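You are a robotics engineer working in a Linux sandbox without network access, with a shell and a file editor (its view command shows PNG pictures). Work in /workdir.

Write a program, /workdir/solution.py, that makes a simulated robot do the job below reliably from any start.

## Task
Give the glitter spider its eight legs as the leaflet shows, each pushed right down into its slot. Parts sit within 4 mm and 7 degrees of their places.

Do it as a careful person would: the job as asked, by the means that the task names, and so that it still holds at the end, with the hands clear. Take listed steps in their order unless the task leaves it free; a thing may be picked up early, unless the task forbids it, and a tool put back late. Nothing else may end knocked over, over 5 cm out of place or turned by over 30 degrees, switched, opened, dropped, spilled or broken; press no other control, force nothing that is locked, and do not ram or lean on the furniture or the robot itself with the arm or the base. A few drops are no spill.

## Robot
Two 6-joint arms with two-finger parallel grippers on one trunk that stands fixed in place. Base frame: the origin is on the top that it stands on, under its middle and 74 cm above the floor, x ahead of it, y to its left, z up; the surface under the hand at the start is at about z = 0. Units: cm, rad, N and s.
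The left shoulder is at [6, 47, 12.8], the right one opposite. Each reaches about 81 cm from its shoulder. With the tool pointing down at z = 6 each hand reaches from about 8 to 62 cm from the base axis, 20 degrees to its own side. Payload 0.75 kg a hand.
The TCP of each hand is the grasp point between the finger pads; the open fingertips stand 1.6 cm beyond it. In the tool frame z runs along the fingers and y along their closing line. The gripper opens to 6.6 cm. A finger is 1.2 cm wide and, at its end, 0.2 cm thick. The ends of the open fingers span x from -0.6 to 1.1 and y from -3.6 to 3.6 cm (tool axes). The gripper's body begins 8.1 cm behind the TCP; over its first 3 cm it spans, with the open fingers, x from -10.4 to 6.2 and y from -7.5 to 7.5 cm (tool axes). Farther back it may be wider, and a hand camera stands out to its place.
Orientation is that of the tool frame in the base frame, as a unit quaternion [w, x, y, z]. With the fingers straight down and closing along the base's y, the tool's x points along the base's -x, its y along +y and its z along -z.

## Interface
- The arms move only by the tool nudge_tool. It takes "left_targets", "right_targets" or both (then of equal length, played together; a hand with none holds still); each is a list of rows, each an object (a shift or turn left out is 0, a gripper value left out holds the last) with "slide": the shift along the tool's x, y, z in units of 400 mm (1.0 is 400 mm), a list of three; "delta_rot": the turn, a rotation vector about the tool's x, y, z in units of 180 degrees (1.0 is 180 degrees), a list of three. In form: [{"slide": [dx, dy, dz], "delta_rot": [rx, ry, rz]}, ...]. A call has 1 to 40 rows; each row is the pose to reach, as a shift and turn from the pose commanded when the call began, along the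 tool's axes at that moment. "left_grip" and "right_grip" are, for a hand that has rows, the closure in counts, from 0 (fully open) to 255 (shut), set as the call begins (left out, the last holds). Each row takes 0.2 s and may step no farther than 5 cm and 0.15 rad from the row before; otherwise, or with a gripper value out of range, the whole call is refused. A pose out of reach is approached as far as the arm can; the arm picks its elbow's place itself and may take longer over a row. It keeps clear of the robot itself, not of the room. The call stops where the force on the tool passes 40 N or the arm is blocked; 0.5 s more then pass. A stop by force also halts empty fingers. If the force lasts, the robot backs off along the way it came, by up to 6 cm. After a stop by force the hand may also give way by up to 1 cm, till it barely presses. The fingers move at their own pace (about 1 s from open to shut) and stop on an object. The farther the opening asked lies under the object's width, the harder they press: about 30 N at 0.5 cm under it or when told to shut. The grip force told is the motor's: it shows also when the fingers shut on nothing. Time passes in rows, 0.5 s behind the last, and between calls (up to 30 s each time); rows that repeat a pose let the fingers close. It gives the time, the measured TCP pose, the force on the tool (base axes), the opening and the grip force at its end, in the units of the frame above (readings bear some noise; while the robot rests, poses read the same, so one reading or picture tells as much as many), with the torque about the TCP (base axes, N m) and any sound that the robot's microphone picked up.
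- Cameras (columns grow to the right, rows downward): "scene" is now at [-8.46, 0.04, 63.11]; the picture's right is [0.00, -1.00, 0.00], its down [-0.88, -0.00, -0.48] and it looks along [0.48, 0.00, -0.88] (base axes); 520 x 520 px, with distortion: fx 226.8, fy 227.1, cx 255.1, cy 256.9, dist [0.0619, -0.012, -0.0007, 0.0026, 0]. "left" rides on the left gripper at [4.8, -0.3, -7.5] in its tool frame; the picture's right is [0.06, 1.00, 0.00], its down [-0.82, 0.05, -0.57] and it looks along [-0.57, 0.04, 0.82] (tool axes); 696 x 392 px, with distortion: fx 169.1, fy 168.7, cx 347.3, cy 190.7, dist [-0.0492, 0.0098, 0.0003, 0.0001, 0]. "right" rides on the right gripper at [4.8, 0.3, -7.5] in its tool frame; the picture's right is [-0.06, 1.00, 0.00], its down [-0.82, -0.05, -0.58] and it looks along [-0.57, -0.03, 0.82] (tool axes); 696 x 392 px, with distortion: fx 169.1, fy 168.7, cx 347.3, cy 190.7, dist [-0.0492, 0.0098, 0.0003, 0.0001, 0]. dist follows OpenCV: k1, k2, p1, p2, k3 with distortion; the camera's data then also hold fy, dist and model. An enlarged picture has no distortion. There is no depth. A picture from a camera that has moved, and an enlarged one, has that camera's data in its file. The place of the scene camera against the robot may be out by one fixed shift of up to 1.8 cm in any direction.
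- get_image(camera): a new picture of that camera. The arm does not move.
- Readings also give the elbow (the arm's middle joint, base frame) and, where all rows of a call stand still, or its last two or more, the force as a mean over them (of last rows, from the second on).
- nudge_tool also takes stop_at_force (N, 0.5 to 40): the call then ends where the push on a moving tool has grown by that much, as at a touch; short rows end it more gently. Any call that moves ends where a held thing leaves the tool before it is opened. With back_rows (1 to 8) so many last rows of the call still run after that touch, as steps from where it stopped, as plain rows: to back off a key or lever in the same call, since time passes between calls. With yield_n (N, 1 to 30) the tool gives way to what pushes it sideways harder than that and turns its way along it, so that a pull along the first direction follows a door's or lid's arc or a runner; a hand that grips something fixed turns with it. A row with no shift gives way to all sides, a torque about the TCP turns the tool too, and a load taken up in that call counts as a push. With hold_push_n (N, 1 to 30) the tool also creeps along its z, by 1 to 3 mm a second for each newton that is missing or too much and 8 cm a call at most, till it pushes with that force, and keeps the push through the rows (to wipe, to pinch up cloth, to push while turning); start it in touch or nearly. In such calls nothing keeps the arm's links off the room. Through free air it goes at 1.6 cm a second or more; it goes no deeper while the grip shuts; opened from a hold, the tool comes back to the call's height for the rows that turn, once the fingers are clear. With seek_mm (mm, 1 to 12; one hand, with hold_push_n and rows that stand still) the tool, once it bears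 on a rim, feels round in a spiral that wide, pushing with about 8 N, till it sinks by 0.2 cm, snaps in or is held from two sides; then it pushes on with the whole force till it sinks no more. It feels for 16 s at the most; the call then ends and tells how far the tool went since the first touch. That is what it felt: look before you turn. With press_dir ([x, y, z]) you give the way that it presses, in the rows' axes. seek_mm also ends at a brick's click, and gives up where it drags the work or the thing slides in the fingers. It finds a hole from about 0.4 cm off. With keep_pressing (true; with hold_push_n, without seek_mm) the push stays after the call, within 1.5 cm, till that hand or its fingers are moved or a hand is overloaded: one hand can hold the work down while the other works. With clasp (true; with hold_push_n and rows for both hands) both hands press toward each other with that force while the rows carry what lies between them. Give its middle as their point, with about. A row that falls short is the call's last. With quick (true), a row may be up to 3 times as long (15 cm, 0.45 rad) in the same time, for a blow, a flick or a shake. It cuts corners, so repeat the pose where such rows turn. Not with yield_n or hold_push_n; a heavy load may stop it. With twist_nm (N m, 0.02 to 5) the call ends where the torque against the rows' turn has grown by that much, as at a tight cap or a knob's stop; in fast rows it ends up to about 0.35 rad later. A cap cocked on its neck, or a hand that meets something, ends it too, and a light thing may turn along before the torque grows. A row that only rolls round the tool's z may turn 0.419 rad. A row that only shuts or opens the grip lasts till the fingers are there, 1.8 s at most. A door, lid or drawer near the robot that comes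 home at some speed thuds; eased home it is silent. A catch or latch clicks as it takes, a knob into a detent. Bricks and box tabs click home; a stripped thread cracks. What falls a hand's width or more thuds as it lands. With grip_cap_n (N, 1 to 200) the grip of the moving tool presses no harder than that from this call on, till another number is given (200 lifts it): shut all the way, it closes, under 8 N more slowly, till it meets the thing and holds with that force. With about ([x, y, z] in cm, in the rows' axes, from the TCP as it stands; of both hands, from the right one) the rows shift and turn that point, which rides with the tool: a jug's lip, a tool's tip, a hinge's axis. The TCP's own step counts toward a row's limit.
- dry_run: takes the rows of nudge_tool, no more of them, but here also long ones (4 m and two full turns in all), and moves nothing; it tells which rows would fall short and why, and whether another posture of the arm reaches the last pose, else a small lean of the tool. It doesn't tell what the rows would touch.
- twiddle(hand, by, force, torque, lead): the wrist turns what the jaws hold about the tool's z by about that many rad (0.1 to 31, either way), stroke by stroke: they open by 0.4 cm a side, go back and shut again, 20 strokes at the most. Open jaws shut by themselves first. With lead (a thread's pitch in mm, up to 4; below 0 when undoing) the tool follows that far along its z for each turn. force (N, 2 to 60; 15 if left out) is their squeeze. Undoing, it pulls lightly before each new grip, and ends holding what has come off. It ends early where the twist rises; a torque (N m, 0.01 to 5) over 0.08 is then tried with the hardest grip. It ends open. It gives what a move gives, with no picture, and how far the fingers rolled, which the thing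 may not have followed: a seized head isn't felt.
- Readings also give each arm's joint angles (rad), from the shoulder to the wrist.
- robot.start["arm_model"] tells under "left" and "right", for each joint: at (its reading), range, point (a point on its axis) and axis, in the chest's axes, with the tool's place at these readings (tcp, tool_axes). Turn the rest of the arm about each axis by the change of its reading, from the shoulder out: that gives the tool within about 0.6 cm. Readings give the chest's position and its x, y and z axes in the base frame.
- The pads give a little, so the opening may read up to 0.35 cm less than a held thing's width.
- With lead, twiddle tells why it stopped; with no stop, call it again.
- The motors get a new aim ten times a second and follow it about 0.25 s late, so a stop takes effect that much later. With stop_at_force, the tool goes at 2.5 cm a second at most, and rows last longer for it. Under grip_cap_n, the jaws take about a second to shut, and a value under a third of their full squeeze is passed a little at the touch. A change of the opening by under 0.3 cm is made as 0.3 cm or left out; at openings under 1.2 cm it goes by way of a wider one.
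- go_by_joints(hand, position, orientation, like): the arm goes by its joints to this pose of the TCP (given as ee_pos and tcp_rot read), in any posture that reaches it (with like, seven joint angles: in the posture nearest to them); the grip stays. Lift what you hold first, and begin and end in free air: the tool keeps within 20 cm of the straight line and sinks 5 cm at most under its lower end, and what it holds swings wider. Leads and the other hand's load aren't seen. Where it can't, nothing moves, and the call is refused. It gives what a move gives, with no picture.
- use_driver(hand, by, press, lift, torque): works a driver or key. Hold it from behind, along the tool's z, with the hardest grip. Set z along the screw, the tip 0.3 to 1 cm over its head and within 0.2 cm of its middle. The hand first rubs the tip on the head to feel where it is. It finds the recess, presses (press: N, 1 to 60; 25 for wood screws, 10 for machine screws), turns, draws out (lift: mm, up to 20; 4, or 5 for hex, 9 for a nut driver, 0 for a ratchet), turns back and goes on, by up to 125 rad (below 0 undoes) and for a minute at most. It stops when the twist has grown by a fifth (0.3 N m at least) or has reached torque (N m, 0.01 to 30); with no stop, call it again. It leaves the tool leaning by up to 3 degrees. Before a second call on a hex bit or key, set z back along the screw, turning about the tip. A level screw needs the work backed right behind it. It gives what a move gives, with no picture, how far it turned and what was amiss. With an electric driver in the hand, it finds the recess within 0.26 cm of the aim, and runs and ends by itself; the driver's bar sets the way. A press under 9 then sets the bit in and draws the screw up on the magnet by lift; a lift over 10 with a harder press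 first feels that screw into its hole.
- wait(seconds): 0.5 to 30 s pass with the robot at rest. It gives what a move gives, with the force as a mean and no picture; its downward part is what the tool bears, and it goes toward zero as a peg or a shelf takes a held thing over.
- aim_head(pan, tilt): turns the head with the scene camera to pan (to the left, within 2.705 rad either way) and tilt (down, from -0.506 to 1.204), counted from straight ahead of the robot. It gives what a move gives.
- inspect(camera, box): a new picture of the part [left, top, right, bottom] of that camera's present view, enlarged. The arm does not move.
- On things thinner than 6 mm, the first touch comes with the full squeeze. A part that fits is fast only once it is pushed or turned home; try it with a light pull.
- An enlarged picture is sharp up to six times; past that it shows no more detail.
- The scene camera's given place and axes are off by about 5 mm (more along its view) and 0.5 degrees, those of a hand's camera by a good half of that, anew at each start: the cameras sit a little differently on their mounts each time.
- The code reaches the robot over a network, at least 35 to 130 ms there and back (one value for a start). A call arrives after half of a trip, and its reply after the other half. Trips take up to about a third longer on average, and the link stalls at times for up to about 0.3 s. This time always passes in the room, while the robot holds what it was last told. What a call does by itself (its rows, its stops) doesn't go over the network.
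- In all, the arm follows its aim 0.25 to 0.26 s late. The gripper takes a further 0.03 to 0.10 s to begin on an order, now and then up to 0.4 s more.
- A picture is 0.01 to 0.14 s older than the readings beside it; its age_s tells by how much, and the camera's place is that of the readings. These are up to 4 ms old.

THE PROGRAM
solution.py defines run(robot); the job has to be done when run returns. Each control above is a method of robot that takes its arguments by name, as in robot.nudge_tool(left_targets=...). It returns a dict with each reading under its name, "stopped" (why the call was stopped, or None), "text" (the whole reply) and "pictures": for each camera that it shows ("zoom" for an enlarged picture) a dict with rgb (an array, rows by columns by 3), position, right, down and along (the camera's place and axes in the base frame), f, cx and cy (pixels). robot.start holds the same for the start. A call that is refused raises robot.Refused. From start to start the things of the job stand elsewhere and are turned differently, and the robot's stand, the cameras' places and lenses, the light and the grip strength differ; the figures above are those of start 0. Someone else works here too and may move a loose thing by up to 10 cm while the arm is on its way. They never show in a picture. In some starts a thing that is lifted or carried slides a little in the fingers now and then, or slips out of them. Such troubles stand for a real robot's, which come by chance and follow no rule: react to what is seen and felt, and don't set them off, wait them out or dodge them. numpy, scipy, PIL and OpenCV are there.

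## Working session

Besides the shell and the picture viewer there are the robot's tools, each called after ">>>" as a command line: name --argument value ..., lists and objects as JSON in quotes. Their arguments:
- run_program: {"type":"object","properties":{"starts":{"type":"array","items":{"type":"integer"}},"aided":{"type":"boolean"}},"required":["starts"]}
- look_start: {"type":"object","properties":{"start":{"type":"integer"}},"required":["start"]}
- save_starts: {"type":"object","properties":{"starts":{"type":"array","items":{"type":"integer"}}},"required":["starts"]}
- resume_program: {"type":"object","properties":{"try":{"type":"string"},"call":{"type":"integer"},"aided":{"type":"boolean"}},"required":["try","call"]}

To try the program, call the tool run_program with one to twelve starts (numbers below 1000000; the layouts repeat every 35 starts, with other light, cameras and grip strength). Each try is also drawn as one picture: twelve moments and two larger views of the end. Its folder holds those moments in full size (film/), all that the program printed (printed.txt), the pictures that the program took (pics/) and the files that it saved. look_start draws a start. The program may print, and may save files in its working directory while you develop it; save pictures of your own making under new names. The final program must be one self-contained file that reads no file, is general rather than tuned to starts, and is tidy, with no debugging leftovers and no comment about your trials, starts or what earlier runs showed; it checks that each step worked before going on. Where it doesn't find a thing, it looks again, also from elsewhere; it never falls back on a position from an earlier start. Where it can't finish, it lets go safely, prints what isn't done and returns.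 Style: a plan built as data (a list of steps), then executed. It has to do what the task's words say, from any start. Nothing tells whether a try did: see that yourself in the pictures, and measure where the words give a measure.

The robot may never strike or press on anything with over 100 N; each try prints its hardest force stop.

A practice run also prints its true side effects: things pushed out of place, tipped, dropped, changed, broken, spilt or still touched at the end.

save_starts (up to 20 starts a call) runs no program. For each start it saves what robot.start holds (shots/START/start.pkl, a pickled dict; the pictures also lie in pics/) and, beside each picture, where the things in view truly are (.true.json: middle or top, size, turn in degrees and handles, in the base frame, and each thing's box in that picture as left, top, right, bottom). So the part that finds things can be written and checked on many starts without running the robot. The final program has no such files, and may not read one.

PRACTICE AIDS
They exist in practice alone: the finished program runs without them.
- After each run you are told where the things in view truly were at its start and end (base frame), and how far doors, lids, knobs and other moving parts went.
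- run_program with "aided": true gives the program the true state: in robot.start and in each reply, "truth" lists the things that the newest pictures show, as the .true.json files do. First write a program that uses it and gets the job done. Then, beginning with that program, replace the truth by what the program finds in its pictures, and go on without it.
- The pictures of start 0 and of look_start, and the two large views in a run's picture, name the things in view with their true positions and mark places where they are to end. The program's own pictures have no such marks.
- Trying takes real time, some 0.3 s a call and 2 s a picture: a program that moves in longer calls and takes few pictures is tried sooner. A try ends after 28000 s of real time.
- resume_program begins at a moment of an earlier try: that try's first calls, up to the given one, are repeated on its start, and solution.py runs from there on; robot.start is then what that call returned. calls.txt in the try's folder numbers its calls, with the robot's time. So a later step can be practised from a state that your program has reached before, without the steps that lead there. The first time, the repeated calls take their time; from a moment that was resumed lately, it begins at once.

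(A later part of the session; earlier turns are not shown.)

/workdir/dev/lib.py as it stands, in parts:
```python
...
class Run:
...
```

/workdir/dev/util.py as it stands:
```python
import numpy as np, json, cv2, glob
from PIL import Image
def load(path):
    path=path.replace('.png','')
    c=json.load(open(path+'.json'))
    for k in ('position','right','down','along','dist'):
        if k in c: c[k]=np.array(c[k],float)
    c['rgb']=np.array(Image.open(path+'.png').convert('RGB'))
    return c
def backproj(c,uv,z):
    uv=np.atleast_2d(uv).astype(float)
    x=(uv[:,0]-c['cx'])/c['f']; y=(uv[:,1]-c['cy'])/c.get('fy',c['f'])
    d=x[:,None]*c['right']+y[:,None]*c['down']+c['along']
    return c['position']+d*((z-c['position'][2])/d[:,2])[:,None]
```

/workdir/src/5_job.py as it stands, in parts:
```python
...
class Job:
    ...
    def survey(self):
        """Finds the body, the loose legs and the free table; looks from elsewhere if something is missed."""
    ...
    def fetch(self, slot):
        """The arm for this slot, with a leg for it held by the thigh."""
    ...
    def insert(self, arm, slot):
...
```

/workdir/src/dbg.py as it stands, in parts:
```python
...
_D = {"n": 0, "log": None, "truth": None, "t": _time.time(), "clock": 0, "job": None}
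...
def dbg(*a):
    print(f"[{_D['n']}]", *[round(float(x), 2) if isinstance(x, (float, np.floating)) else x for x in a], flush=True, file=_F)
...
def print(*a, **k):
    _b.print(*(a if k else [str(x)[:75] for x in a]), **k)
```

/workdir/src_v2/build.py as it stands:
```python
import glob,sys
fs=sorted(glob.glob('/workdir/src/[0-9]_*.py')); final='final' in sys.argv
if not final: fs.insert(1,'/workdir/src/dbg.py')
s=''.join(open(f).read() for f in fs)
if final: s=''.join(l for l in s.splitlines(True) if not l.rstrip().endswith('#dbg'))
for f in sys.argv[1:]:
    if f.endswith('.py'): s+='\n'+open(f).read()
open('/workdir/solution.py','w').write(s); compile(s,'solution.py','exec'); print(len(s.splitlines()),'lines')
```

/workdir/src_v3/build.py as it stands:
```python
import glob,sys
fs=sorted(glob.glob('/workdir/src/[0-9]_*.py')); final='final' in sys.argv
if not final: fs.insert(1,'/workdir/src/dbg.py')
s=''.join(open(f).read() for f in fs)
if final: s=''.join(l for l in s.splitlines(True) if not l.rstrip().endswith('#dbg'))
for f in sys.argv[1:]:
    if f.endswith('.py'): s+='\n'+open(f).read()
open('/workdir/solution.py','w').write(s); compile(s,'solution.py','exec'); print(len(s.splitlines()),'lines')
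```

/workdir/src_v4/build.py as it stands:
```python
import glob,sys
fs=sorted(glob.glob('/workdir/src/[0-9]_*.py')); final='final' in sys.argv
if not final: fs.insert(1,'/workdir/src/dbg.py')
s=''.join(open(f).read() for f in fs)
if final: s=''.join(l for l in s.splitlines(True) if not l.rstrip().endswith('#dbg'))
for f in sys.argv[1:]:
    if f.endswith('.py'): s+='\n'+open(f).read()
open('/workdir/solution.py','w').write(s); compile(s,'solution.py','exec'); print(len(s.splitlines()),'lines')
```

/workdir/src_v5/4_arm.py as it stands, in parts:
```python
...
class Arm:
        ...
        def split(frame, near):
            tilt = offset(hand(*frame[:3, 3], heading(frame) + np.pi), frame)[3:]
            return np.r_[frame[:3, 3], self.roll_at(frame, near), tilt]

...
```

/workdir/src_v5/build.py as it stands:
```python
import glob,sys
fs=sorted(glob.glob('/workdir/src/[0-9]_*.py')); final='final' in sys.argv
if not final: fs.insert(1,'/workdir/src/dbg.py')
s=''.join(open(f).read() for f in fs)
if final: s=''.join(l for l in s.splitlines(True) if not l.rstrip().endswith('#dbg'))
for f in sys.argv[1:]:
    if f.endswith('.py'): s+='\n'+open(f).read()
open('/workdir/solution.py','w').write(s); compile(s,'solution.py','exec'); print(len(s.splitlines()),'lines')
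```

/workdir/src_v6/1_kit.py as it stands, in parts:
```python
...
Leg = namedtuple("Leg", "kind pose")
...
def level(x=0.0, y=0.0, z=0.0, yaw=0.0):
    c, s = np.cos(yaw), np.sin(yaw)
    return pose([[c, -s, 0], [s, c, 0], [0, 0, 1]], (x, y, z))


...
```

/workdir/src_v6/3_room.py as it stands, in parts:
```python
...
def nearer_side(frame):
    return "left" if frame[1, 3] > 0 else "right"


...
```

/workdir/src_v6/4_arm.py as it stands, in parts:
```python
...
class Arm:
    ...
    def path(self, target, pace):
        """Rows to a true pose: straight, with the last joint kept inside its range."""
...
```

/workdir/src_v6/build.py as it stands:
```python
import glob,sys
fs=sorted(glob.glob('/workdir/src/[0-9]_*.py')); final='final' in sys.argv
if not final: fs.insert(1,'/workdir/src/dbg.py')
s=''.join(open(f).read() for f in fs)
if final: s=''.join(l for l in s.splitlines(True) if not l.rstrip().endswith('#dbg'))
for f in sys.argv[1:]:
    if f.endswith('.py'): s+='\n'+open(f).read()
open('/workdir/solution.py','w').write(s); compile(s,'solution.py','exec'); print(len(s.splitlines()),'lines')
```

>>> run_program --starts '[3,25,61,21,22,23,27,28,29,30,31,33]' --aided true

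```text
start 3: the program ran to its end; ended at 688 s after 511 calls; force stops 0; side effects: none; picture: runs/023_start3/film.png
truly, at the start (base frame, cm): spider body middle [27.6, -9.0, 3.4], turned 47.0 degrees; long spider leg middle [20.3, -35.4, 7.0], turned -79.0 degrees; short spider leg middle [26.0, -33.1, 5.9], turned -79.0 degrees; long spider leg middle [32.1, -33.2, 7.0], turned -79.0 degrees; short spider leg middle [37.8, -30.8, 5.9], turned -79.0 degrees; short spider leg middle [20.7, 17.8, 5.9], turned 94.0 degrees; short spider leg middle [26.7, 18.3, 5.9], turned 94.0 degrees; long spider leg middle [32.6, 20.0, 7.0], turned 94.0 degrees; long spider leg middle [38.6, 20.4, 7.0], turned 94.0 degrees; spider fittings board middle [29.1, -33.7, 2.1], turned -79.0 degrees; spider parts board middle [29.6, 19.6, 2.1], turned -86.0 degrees; spider leaflet middle [55.5, -6.4, 13.3], turned -92.0 degrees
truly, at the end (base frame, cm): spider body middle [18.5, -3.8, 3.4], turned 74.0 degrees; long spider leg middle [25.2, -11.3, 5.8], turned -56.0 degrees; short spider leg middle [20.7, -11.5, 4.7], turned -89.0 degrees; long spider leg middle [12.9, -7.7, 5.8], turned -157.0 degrees; short spider leg middle [16.6, -10.3, 4.7], turned -124.0 degrees; short spider leg middle [20.5, 2.7, 4.7], turned 90.0 degrees; short spider leg middle [24.5, 1.6, 4.7], turned 57.0 degrees; long spider leg middle [16.0, 2.5, 5.8], turned 123.0 degrees; long spider leg middle [28.1, -1.0, 5.8], turned 24.0 degrees; spider fittings board middle [28.1, -34.1, 2.1], turned -78.0 degrees; spider parts board middle [29.1, 20.0, 2.1], turned -86.0 degrees
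Setback: the right hand does not see the body where it was
All eight legs are in.

start 25: the program ran to its end; ended at 727 s after 520 calls; force stops 0; side effects: none; picture: runs/023_start25/film.png
truly, at the start (base frame, cm): spider body middle [38.1, -10.8, 3.4], turned -5.0 degrees; long spider leg middle [26.0, -32.7, 7.0], turned -91.0 degrees; short spider leg middle [32.0, -31.5, 5.9], turned -91.0 degrees; long spider leg middle [38.0, -32.8, 7.0], turned -91.0 degrees; short spider leg middle [44.0, -31.7, 5.9], turned -91.0 degrees; short spider leg middle [25.4, 18.0, 5.9], turned 91.0 degrees; short spider leg middle [31.4, 18.2, 5.9], turned 91.0 degrees; long spider leg middle [37.4, 19.5, 7.0], turned 91.0 degrees; long spider leg middle [43.4, 19.6, 7.0], turned 91.0 degrees; spider parts board middle [34.3, 19.3, 2.1], turned -89.0 degrees; spider fittings board middle [34.9, -32.7, 2.1], turned -91.0 degrees; spider leaflet middle [60.4, -2.7, 13.3], turned -87.0 degrees
truly, at the end (base frame, cm): spider body middle [20.8, -2.2, 3.4], turned 3.0 degrees; long spider leg middle [15.9, -10.9, 5.8], turned -128.0 degrees; short spider leg middle [14.2, -6.7, 4.7], turned -161.0 degrees; long spider leg middle [26.6, -10.5, 5.8], turned -48.0 degrees; short spider leg middle [27.8, -6.1, 4.7], turned -14.0 degrees; short spider leg middle [14.1, -2.6, 4.7], turned 166.0 degrees; short spider leg middle [27.7, -2.0, 4.7], turned 19.0 degrees; long spider leg middle [26.0, 2.3, 5.8], turned 52.0 degrees; long spider leg middle [15.4, 1.9, 5.8], turned 132.0 degrees; spider fittings board middle [34.0, -33.2, 2.1], turned -89.0 degrees; spider parts board middle [33.8, 19.8, 2.1], turned -90.0 degrees
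All eight legs are in.

start 61: the program ran to its end; ended at 730 s after 532 calls; force stops 0; side effects: none; picture: runs/023_start61/film.png
truly, at the start (base frame, cm): spider body middle [24.3, -4.7, 3.4], turned -4.0 degrees; long spider leg middle [27.8, -35.6, 7.0], turned -86.0 degrees; short spider leg middle [33.7, -33.9, 5.9], turned -86.0 degrees; long spider leg middle [39.7, -34.7, 7.0], turned -86.0 degrees; short spider leg middle [45.6, -33.1, 5.9], turned -86.0 degrees; short spider leg middle [23.1, 17.8, 5.9], turned 88.0 degrees; short spider leg middle [29.1, 17.5, 5.9], turned 88.0 degrees; long spider leg middle [35.1, 18.5, 7.0], turned 88.0 degrees; long spider leg middle [41.1, 18.2, 7.0], turned 88.0 degrees; spider parts board middle [32.0, 18.4, 2.1], turned -92.0 degrees; spider fittings board middle [36.7, -34.9, 2.1], turned -86.0 degrees; spider leaflet middle [61.0, -4.1, 13.3], turned -90.0 degrees
truly, at the end (base frame, cm): spider body middle [22.4, -2.5, 3.4], turned -6.0 degrees; long spider leg middle [26.8, -11.6, 5.8], turned -56.0 degrees; short spider leg middle [28.7, -7.5, 4.7], turned -23.0 degrees; long spider leg middle [16.2, -10.4, 5.8], turned -136.0 degrees; short spider leg middle [29.2, -3.4, 4.7], turned 11.0 degrees; short spider leg middle [15.2, -6.0, 4.7], turned -169.0 degrees; short spider leg middle [15.7, -1.9, 4.7], turned 156.0 degrees; long spider leg middle [28.2, 1.1, 5.8], turned 43.0 degrees; long spider leg middle [17.5, 2.3, 5.8], turned 124.0 degrees; spider fittings board middle [36.0, -35.1, 2.1], turned -85.0 degrees; spider parts board middle [31.6, 19.0, 2.1], turned -93.0 degrees
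All eight legs are in.

start 21: the program ran to its end; ended at 709 s after 507 calls; force stops 0; side effects: none; picture: runs/023_start21/film.png
truly, at the start (base frame, cm): spider body middle [25.2, 9.8, 3.4], turned -177.0 degrees; long spider leg middle [26.4, -27.3, 7.0], turned -72.0 degrees; short spider leg middle [31.8, -24.3, 5.9], turned -72.0 degrees; long spider leg middle [37.9, -23.6, 7.0], turned -72.0 degrees; short spider leg middle [43.2, -20.6, 5.9], turned -72.0 degrees; short spider leg middle [26.5, 34.6, 5.9], turned 89.0 degrees; short spider leg middle [32.5, 34.6, 5.9], turned 89.0 degrees; long spider leg middle [38.5, 35.7, 7.0], turned 89.0 degrees; long spider leg middle [44.5, 35.6, 7.0], turned 89.0 degrees; spider parts board middle [35.5, 35.6, 2.1], turned -91.0 degrees; spider fittings board middle [34.9, -24.5, 2.1], turned -72.0 degrees; spider leaflet middle [61.0, 7.0, 13.3], turned -90.0 degrees
truly, at the end (base frame, cm): spider body middle [22.3, -1.6, 3.4], turned -176.0 degrees; long spider leg middle [16.4, 6.5, 5.8], turned 134.0 degrees; short spider leg middle [15.6, -2.0, 4.7], turned -159.0 degrees; long spider leg middle [28.0, -5.4, 5.8], turned -45.0 degrees; short spider leg middle [29.1, -0.9, 4.7], turned -11.0 degrees; short spider leg middle [15.2, 2.1, 4.7], turned 168.0 degrees; short spider leg middle [28.8, 3.1, 4.7], turned 21.0 degrees; long spider leg middle [17.3, -6.2, 5.8], turned -126.0 degrees; long spider leg middle [27.0, 7.3, 5.8], turned 54.0 degrees; spider parts board middle [34.5, 36.0, 2.1], turned -92.0 degrees; spider fittings board middle [34.4, -24.9, 2.1], turned -71.0 degrees
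All eight legs are in.

start 22: the program ran to its end; ended at 728 s after 543 calls; force stops 0; side effects: none; picture: runs/023_start22/film.png
truly, at the start (base frame, cm): spider body middle [36.1, -4.7, 3.4], turned -130.0 degrees; long spider leg middle [26.9, -30.5, 7.0], turned -103.0 degrees; short spider leg middle [33.0, -30.7, 5.9], turned -103.0 degrees; long spider leg middle [38.6, -33.2, 7.0], turned -103.0 degrees; short spider leg middle [44.7, -33.4, 5.9], turned -103.0 degrees; short spider leg middle [24.1, 20.7, 5.9], turned 81.0 degrees; short spider leg middle [30.0, 19.7, 5.9], turned 81.0 degrees; long spider leg middle [36.1, 19.9, 7.0], turned 81.0 degrees; long spider leg middle [42.0, 19.0, 7.0], turned 81.0 degrees; spider fittings board middle [35.6, -32.5, 2.1], turned -103.0 degrees; spider parts board middle [33.0, 20.2, 2.1], turned -99.0 degrees; spider leaflet middle [61.2, -3.2, 13.3], turned -89.0 degrees
truly, at the end (base frame, cm): spider body middle [23.5, -4.4, 3.4], turned 179.0 degrees; long spider leg middle [28.8, -8.7, 5.8], turned -50.0 degrees; short spider leg middle [30.3, -0.2, 4.7], turned 17.0 degrees; long spider leg middle [18.0, -8.5, 5.8], turned -132.0 degrees; short spider leg middle [30.3, -4.4, 4.7], turned -17.0 degrees; short spider leg middle [16.7, -0.1, 4.7], turned 163.0 degrees; short spider leg middle [16.7, -4.2, 4.7], turned -164.0 degrees; long spider leg middle [18.2, 4.2, 5.8], turned 130.0 degrees; long spider leg middle [28.9, 4.0, 5.8], turned 49.0 degrees; spider fittings board middle [35.0, -32.7, 2.1], turned -101.0 degrees; spider parts board middle [32.7, 20.8, 2.1], turned -100.0 degrees
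All eight legs are in.

start 23: the program ran to its end; ended at 720 s after 531 calls; force stops 0; side effects: none; picture: runs/023_start23/film.png
truly, at the start (base frame, cm): spider body middle [25.7, -6.9, 3.4], turned -56.0 degrees; long spider leg middle [16.9, -29.7, 7.0], turned -102.0 degrees; short spider leg middle [23.0, -29.8, 5.9], turned -102.0 degrees; long spider leg middle [28.6, -32.2, 7.0], turned -102.0 degrees; short spider leg middle [34.8, -32.3, 5.9], turned -102.0 degrees; short spider leg middle [16.3, 28.8, 5.9], turned 80.0 degrees; short spider leg middle [22.2, 27.8, 5.9], turned 80.0 degrees; long spider leg middle [28.3, 27.9, 7.0], turned 80.0 degrees; long spider leg middle [34.2, 26.9, 7.0], turned 80.0 degrees; spider leaflet middle [51.8, -1.0, 13.3], turned -92.0 degrees; spider fittings board middle [25.7, -31.5, 2.1], turned -102.0 degrees; spider parts board middle [25.3, 28.3, 2.1], turned -100.0 degrees
truly, at the end (base frame, cm): spider body middle [24.8, -0.9, 3.4], turned -33.0 degrees; long spider leg middle [22.8, 5.6, 5.8], turned 96.0 degrees; short spider leg middle [30.5, -4.7, 4.7], turned -16.0 degrees; long spider leg middle [24.6, -11.0, 5.8], turned -84.0 degrees; short spider leg middle [28.2, -8.2, 4.7], turned -50.0 degrees; short spider leg middle [16.8, -0.7, 4.7], turned 164.0 degrees; short spider leg middle [19.1, 2.8, 4.7], turned 129.0 degrees; long spider leg middle [31.6, -0.4, 5.8], turned 16.0 degrees; long spider leg middle [15.7, -5.1, 5.8], turned -163.0 degrees; spider fittings board middle [24.8, -32.1, 2.1], turned -101.0 degrees; spider parts board middle [24.9, 28.8, 2.1], turned -101.0 degrees
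All eight legs are in.

start 27: the program ran to its end; ended at 706 s after 511 calls; force stops 0; side effects: none; picture: runs/023_start27/film.png
truly, at the start (base frame, cm): spider body middle [33.1, -4.0, 3.4], turned -35.0 degrees; long spider leg middle [21.7, -33.5, 7.0], turned -95.0 degrees; short spider leg middle [27.8, -32.8, 5.9], turned -95.0 degrees; long spider leg middle [33.7, -34.6, 7.0], turned -95.0 degrees; short spider leg middle [39.8, -34.0, 5.9], turned -95.0 degrees; short spider leg middle [17.9, 24.6, 5.9], turned 87.0 degrees; short spider leg middle [23.9, 24.3, 5.9], turned 87.0 degrees; long spider leg middle [29.9, 25.3, 7.0], turned 87.0 degrees; long spider leg middle [35.9, 25.0, 7.0], turned 87.0 degrees; spider parts board middle [26.9, 25.2, 2.1], turned -93.0 degrees; spider fittings board middle [30.6, -34.3, 2.1], turned -95.0 degrees; spider leaflet middle [55.7, -8.8, 13.3], turned -89.0 degrees
truly, at the end (base frame, cm): spider body middle [23.2, 0.6, 3.4], turned -36.0 degrees; long spider leg middle [21.3, 7.2, 5.8], turned 95.0 degrees; short spider leg middle [28.7, -3.4, 4.7], turned -18.0 degrees; long spider leg middle [22.6, -9.4, 5.8], turned -86.0 degrees; short spider leg middle [26.3, -6.8, 4.7], turned -52.0 degrees; short spider leg middle [15.2, 1.1, 4.7], turned 162.0 degrees; short spider leg middle [17.7, 4.6, 4.7], turned 128.0 degrees; long spider leg middle [30.1, 0.9, 5.8], turned 14.0 degrees; long spider leg middle [13.9, -3.2, 5.8], turned -165.0 degrees; spider fittings board middle [30.0, -34.9, 2.1], turned -93.0 degrees; spider parts board middle [26.2, 26.0, 2.1], turned -94.0 degrees
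All eight legs are in.

start 28: the program ran to its end; ended at 681 s after 498 calls; force stops 0; side effects: none; picture: runs/023_start28/film.png
truly, at the start (base frame, cm): spider body middle [25.5, -3.7, 3.4], turned 44.0 degrees; long spider leg middle [15.6, -28.1, 7.0], turned -93.0 degrees; short spider leg middle [21.7, -27.2, 5.9], turned -93.0 degrees; long spider leg middle [27.6, -28.7, 7.0], turned -93.0 degrees; short spider leg middle [33.6, -27.9, 5.9], turned -93.0 degrees; short spider leg middle [14.1, 22.5, 5.9], turned 83.0 degrees; short spider leg middle [20.1, 21.8, 5.9], turned 83.0 degrees; long spider leg middle [26.2, 22.4, 7.0], turned 83.0 degrees; long spider leg middle [32.1, 21.7, 7.0], turned 83.0 degrees; spider fittings board middle [24.5, -28.5, 2.1], turned -93.0 degrees; spider leaflet middle [51.7, -6.1, 13.3], turned -90.0 degrees; spider parts board middle [23.1, 22.5, 2.1], turned -97.0 degrees
truly, at the end (base frame, cm): spider body middle [21.5, -0.8, 3.4], turned -6.0 degrees; long spider leg middle [25.9, -9.8, 5.8], turned -56.0 degrees; short spider leg middle [28.3, -1.5, 4.7], turned 11.0 degrees; long spider leg middle [15.3, -8.6, 5.8], turned -137.0 degrees; short spider leg middle [27.9, -5.7, 4.7], turned -23.0 degrees; short spider leg middle [14.7, -0.1, 4.7], turned 157.0 degrees; short spider leg middle [14.3, -4.3, 4.7], turned -169.0 degrees; long spider leg middle [27.4, 2.8, 5.8], turned 43.0 degrees; long spider leg middle [16.6, 4.0, 5.8], turned 125.0 degrees; spider fittings board middle [24.0, -29.3, 2.1], turned -92.0 degrees; spider parts board middle [22.3, 23.6, 2.1], turned -98.0 degrees; spider leaflet middle [51.7, -6.1, 13.3], turned -90.0 degrees
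All eight legs are in.

start 29: the program ran to its end; ended at 727 s after 523 calls; force stops 0; side effects: none; picture: runs/023_start29/film.png
truly, at the start (base frame, cm): spider body middle [37.9, -3.4, 3.4], turned 158.0 degrees; long spider leg middle [25.0, -33.8, 7.0], turned -81.0 degrees; short spider leg middle [30.7, -31.6, 5.9], turned -81.0 degrees; long spider leg middle [36.9, -31.9, 7.0], turned -81.0 degrees; short spider leg middle [42.6, -29.8, 5.9], turned -81.0 degrees; short spider leg middle [26.2, 28.7, 5.9], turned 68.0 degrees; short spider leg middle [31.7, 26.5, 5.9], turned 68.0 degrees; long spider leg middle [37.7, 25.3, 7.0], turned 68.0 degrees; long spider leg middle [43.3, 23.1, 7.0], turned 68.0 degrees; spider fittings board middle [33.8, -32.3, 2.1], turned -81.0 degrees; spider parts board middle [34.8, 26.3, 2.1], turned -112.0 degrees; spider leaflet middle [62.2, 2.5, 13.3], turned -91.0 degrees
truly, at the end (base frame, cm): spider body middle [20.2, -3.3, 3.4], turned 162.0 degrees; long spider leg middle [17.8, 6.5, 5.8], turned 112.0 degrees; short spider leg middle [28.0, -1.4, 4.7], turned -1.0 degrees; long spider leg middle [24.0, -9.0, 5.8], turned -68.0 degrees; short spider leg middle [26.7, -5.4, 4.7], turned -35.0 degrees; short spider leg middle [15.1, 2.9, 4.7], turned 144.0 degrees; short spider leg middle [13.8, -1.1, 4.7], turned 179.0 degrees; long spider leg middle [13.8, -5.7, 5.8], turned -148.0 degrees; long spider leg middle [28.0, 3.1, 5.8], turned 31.0 degrees; spider fittings board middle [32.9, -32.9, 2.1], turned -80.0 degrees; spider parts board middle [34.2, 26.8, 2.1], turned -113.0 degrees
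All eight legs are in.

start 30: the program ran to its end; ended at 757 s after 545 calls; force stops 0; side effects: none; picture: runs/023_start30/film.png
truly, at the start (base frame, cm): spider body middle [20.7, 3.9, 3.4], turned -105.0 degrees; long spider leg middle [16.1, -28.4, 7.0], turned -82.0 degrees; short spider leg middle [21.8, -26.3, 5.9], turned -82.0 degrees; long spider leg middle [27.9, -26.6, 7.0], turned -82.0 degrees; short spider leg middle [33.7, -24.6, 5.9], turned -82.0 degrees; short spider leg middle [17.1, 29.2, 5.9], turned 84.0 degrees; short spider leg middle [23.0, 28.6, 5.9], turned 84.0 degrees; long spider leg middle [29.1, 29.2, 7.0], turned 84.0 degrees; long spider leg middle [35.1, 28.6, 7.0], turned 84.0 degrees; spider leaflet middle [51.5, 7.5, 13.3], turned -91.0 degrees; spider parts board middle [26.1, 29.3, 2.1], turned -96.0 degrees; spider fittings board middle [24.9, -27.0, 2.1], turned -82.0 degrees
truly, at the end (base frame, cm): spider body middle [22.8, 0.0, 3.4], turned -148.0 degrees; long spider leg middle [29.6, -0.8, 5.8], turned -19.0 degrees; short spider leg middle [17.0, -3.5, 4.7], turned -131.0 degrees; long spider leg middle [13.8, 4.4, 5.8], turned 162.0 degrees; short spider leg middle [14.8, 0.0, 4.7], turned -165.0 degrees; short spider leg middle [28.6, 3.7, 4.7], turned 15.0 degrees; short spider leg middle [26.4, 7.2, 4.7], turned 49.0 degrees; long spider leg middle [20.5, -6.4, 5.8], turned -98.0 degrees; long spider leg middle [22.8, 10.1, 5.8], turned 82.0 degrees; spider parts board middle [25.9, 29.6, 2.1], turned -97.0 degrees; spider fittings board middle [24.4, -27.6, 2.1], turned -81.0 degrees; spider leaflet middle [51.5, 7.5, 13.3], turned -91.0 degrees
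All eight legs are in.

start 31: the program ran to its end; ended at 760 s after 520 calls; force stops 0; side effects: none; picture: runs/023_start31/film.png
truly, at the start (base frame, cm): spider body middle [19.5, -0.8, 3.4], turned 163.0 degrees; long spider leg middle [19.1, -23.6, 7.0], turned -105.0 degrees; short spider leg middle [25.2, -24.0, 5.9], turned -105.0 degrees; long spider leg middle [30.6, -26.7, 7.0], turned -105.0 degrees; short spider leg middle [36.8, -27.1, 5.9], turned -105.0 degrees; short spider leg middle [19.7, 32.1, 5.9], turned 83.0 degrees; short spider leg middle [25.6, 31.3, 5.9], turned 83.0 degrees; long spider leg middle [31.7, 31.7, 7.0], turned 83.0 degrees; long spider leg middle [37.7, 31.0, 7.0], turned 83.0 degrees; spider fittings board middle [27.7, -25.9, 2.1], turned -105.0 degrees; spider parts board middle [28.7, 31.9, 2.1], turned -97.0 degrees; spider leaflet middle [57.6, -0.9, 13.3], turned -89.0 degrees
truly, at the end (base frame, cm): spider body middle [21.9, -0.7, 3.4], turned 180.0 degrees; long spider leg middle [16.5, -4.9, 5.8], turned -130.0 degrees; short spider leg middle [15.1, 3.6, 4.7], turned 163.0 degrees; long spider leg middle [27.3, -4.9, 5.8], turned -49.0 degrees; short spider leg middle [15.1, -0.6, 4.7], turned -164.0 degrees; short spider leg middle [28.7, 3.6, 4.7], turned 17.0 degrees; short spider leg middle [28.7, -0.6, 4.7], turned -17.0 degrees; long spider leg middle [16.5, 7.8, 5.8], turned 131.0 degrees; long spider leg middle [27.3, 7.8, 5.8], turned 49.0 degrees; spider parts board middle [27.9, 32.6, 2.1], turned -99.0 degrees; spider fittings board middle [26.9, -26.7, 2.1], turned -104.0 degrees
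Setback: the left hand does not see the body where it was
All eight legs are in.

start 33: the program ran to its end; ended at 729 s after 511 calls; force stops 0; side effects: none; picture: runs/023_start33/film.png
truly, at the start (base frame, cm): spider body middle [23.5, 2.6, 3.4], turned 85.0 degrees; long spider leg middle [19.9, -30.7, 7.0], turned -65.0 degrees; short spider leg middle [24.8, -27.1, 5.9], turned -65.0 degrees; long spider leg middle [30.8, -25.7, 7.0], turned -65.0 degrees; short spider leg middle [35.7, -22.1, 5.9], turned -65.0 degrees; short spider leg middle [21.0, 30.1, 5.9], turned 93.0 degrees; short spider leg middle [27.0, 30.4, 5.9], turned 93.0 degrees; long spider leg middle [32.9, 31.8, 7.0], turned 93.0 degrees; long spider leg middle [38.9, 32.1, 7.0], turned 93.0 degrees; spider parts board middle [29.8, 31.5, 2.1], turned -87.0 degrees; spider fittings board middle [28.0, -26.9, 2.1], turned -65.0 degrees; spider leaflet middle [56.6, 0.2, 13.3], turned -91.0 degrees
truly, at the end (base frame, cm): spider body middle [20.8, 3.0, 3.4], turned 34.0 degrees; long spider leg middle [30.0, -1.0, 5.8], turned -15.0 degrees; short spider leg middle [17.5, -4.3, 4.7], turned -129.0 degrees; long spider leg middle [14.0, 3.6, 5.8], turned 163.0 degrees; short spider leg middle [15.2, -0.9, 4.7], turned -163.0 degrees; short spider leg middle [26.4, 6.8, 4.7], turned 51.0 degrees; short spider leg middle [28.8, 3.3, 4.7], turned 17.0 degrees; long spider leg middle [22.8, 9.5, 5.8], turned 84.0 degrees; long spider leg middle [21.2, -7.1, 5.8], turned -95.0 degrees; spider parts board middle [29.0, 32.1, 2.1], turned -88.0 degrees; spider fittings board middle [27.0, -28.0, 2.1], turned -63.0 degrees
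All eight legs are in.
```

```bash
cd /workdir; cp -r src src_v7; ls runs/023_start3; python3 - <<'EOF'
import sys; sys.path.insert(0,'dev')
from lib import *
R=Run('023_start27'); last={}
for l in R.L:
    for t in l['truth'] or []:
        if 'board' in t['name'] and (t['name'] not in last or np.abs(np.array(t['centre'])-last[t['name']]).max()>.15):
            last[t['name']]=np.array(t['centre']); print(l['n'],l['name'],t['name'][7:12],t['centre'],t['yaw'],end=' | ')
EOF
echo; grep "at leg\|== add" runs/023_start27/dbg.txt | cut -c1-50 | head -8
```

```text
calls.txt
dbg.txt
film
film.png
log.jsonl
pics
printed.txt
solution.py
1 nudge_tool parts [26.9, 25.2, 2.1] -93.0 | 1 nudge_tool fitti [30.6, -34.3, 2.1] -95.0 | 142 nudge_tool fitti [30.4, -34.4, 2.1] -95.0 | 197 nudge_tool fitti [30.1, -34.8, 2.1] -93.0 | 250 nudge_tool parts [26.6, 25.6, 2.1] -94.0 | 359 nudge_tool parts [26.5, 25.8, 2.1] -94.0 | 468 nudge_tool parts [26.2, 26.0, 2.1] -94.0 | 
[71] == add_leg Slot(name='rear left', bearing=2.4
[86] at leg [-0.9  1.5  1.3 -0.2 -0.4  0.1]
[128] == add_leg Slot(name='rear right', bearing=-
[139] at leg [ 0.6 -0.9 -0.7 -0.  -0.1 -0.3]
[182] == add_leg Slot(name='third left', bearing=1
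[194] at leg [ 1.1 -1.2  1.2  0.2  0.1 -0.2]
[236] == add_leg Slot(name='third right', bearing=
[247] at leg [-0.7  1.  -0.1  0.1 -0.1 -0.1]
```

View /workdir/runs/023_start27/film.png

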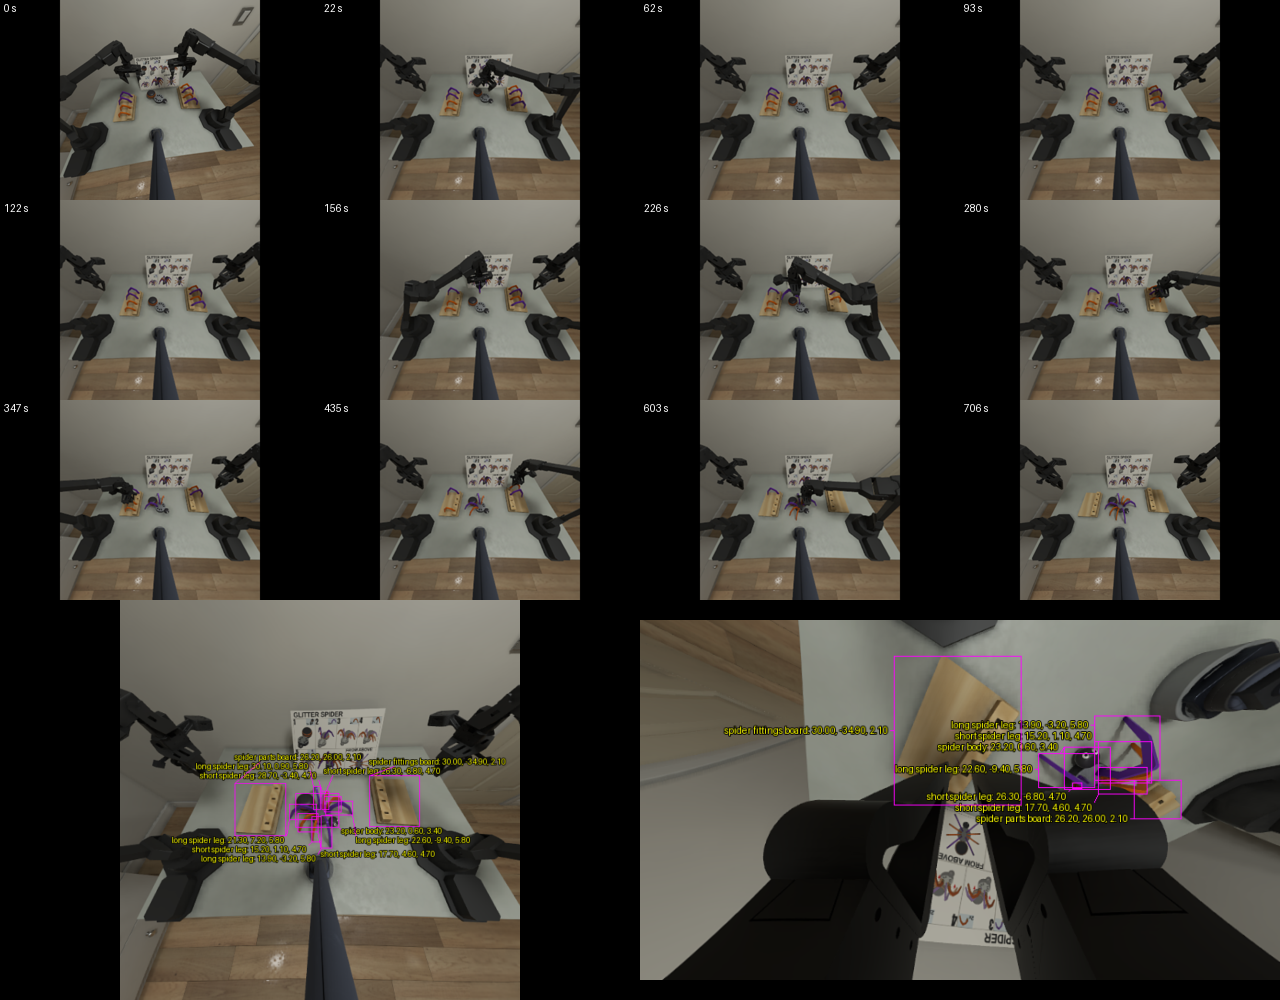

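```bash
cd /workdir && cat > dev/j1.py <<'EOF'
import json,glob,re,sys,numpy as np
tot=0
for d in sorted(glob.glob('/workdir/runs/0[12]*')):
    try: L=[json.loads(l) for l in open(d+'/log.jsonl')]
    except Exception: continue
    if len(sys.argv)>1 and not any(a in d for a in sys.argv[1:]): continue
    tot+=1; last={}
    for l in L:
        if 'r' not in l: break
        for t in l.get('truth') or []:
            if 'leg' in t['name'] and 'leaflet' not in t['name']: continue
            c=np.array(t['centre']); grip=max(l['r'].get('left_gripper_force',0),l['r'].get('right_gripper_force',0))
            if t['name'] in last and np.linalg.norm(c-last[t['name']][0])>1.5 and grip<5 and last[t['name']][1]<5:
                hands=[np.round(np.linalg.norm(np.array(l['r'][s+'_ee_pos'])-last[t['name']][0])) for s in ('left','right') if s+'_ee_pos' in l['r']]
                print(d.split('/')[-1],l['n'],t['name'][7:],np.round(c-last[t['name']][0],1)[:2],t['yaw']-last[t['name']][2],'hand',min(hands) if hands else '')
            last[t['name']]=c,grip,t['yaw']
print(tot)
EOF
python3 dev/j1.py
```

```text
013_start36 23 body [2.9 5.3] 19.0 hand 9.0
014_start4 21 body [3.8 4.9] 8.0 hand 12.0
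014_start4 23 body [1.  1.2] 1.0 hand 21.0
017_start7 24 body [-8.   2.3] -27.0 hand 11.0
018_start13 24 body [-0.9  4.6] 7.0 hand 12.0
018_start18 46 body [-2.6  8. ] 22.0 hand 12.0
018_start25 26 body [ 4.8 -0.7] -13.0 hand 12.0
019_start14 26 body [0.1 6.5] -5.0 hand 12.0
019_start24 24 body [1.9 5.5] -5.0 hand 12.0
020_start6 26 body [0.2 6.8] -14.0 hand 12.0
020_start7 24 body [-4.5  1.4] -14.0 hand 11.0
021_start8 28 body [-1.6 -6. ] 5.0 hand 12.0
021_start8 29 body [-0.8 -3.2] 1.0 hand 17.0
023_start3 22 body [-6.3 -3.2] 18.0 hand 12.0
023_start31 24 body [-5.8  2.3] -13.0 hand 12.0
85
```

```bash
cd /workdir && grep -c stance runs/023_*/dbg.txt | tr '\n' ' ' | sed 's/runs.023_//g; s/.dbg.txt//g'; cat > /tmp/ch.py <<'EOF'
def CHOOSE(rng):
    if rng.random() < .3:
        job = _D['job']; fetch = job.fetch; side = rng.choice(["left", "right"]); way = level(rng.uniform(-6, 6), rng.choice([-7, 7]))
        def forget(slot):
            if not job.stands:
                job.survey(); dbg("DROP forget", side, way[:2, 3])
                job.stands = job.untouched = [Leg(l.kind, way @ l.pose) if nearer_side(l.pose) == side else l for l in job.legs]
            return fetch(slot)
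        job.fetch = forget
        return [7]
    return sorted(set(rng.choice(8, 3, replace=False)) | {7})
EOF
python3 src/build.py dev/x2.py /tmp/ch.py
```

```text
start21:0 start22:0 start23:0 start25:0 start27:0 start28:0 start29:0 start3:0 start30:1 start31:0 start33:0 start61:0 1807 lines
```

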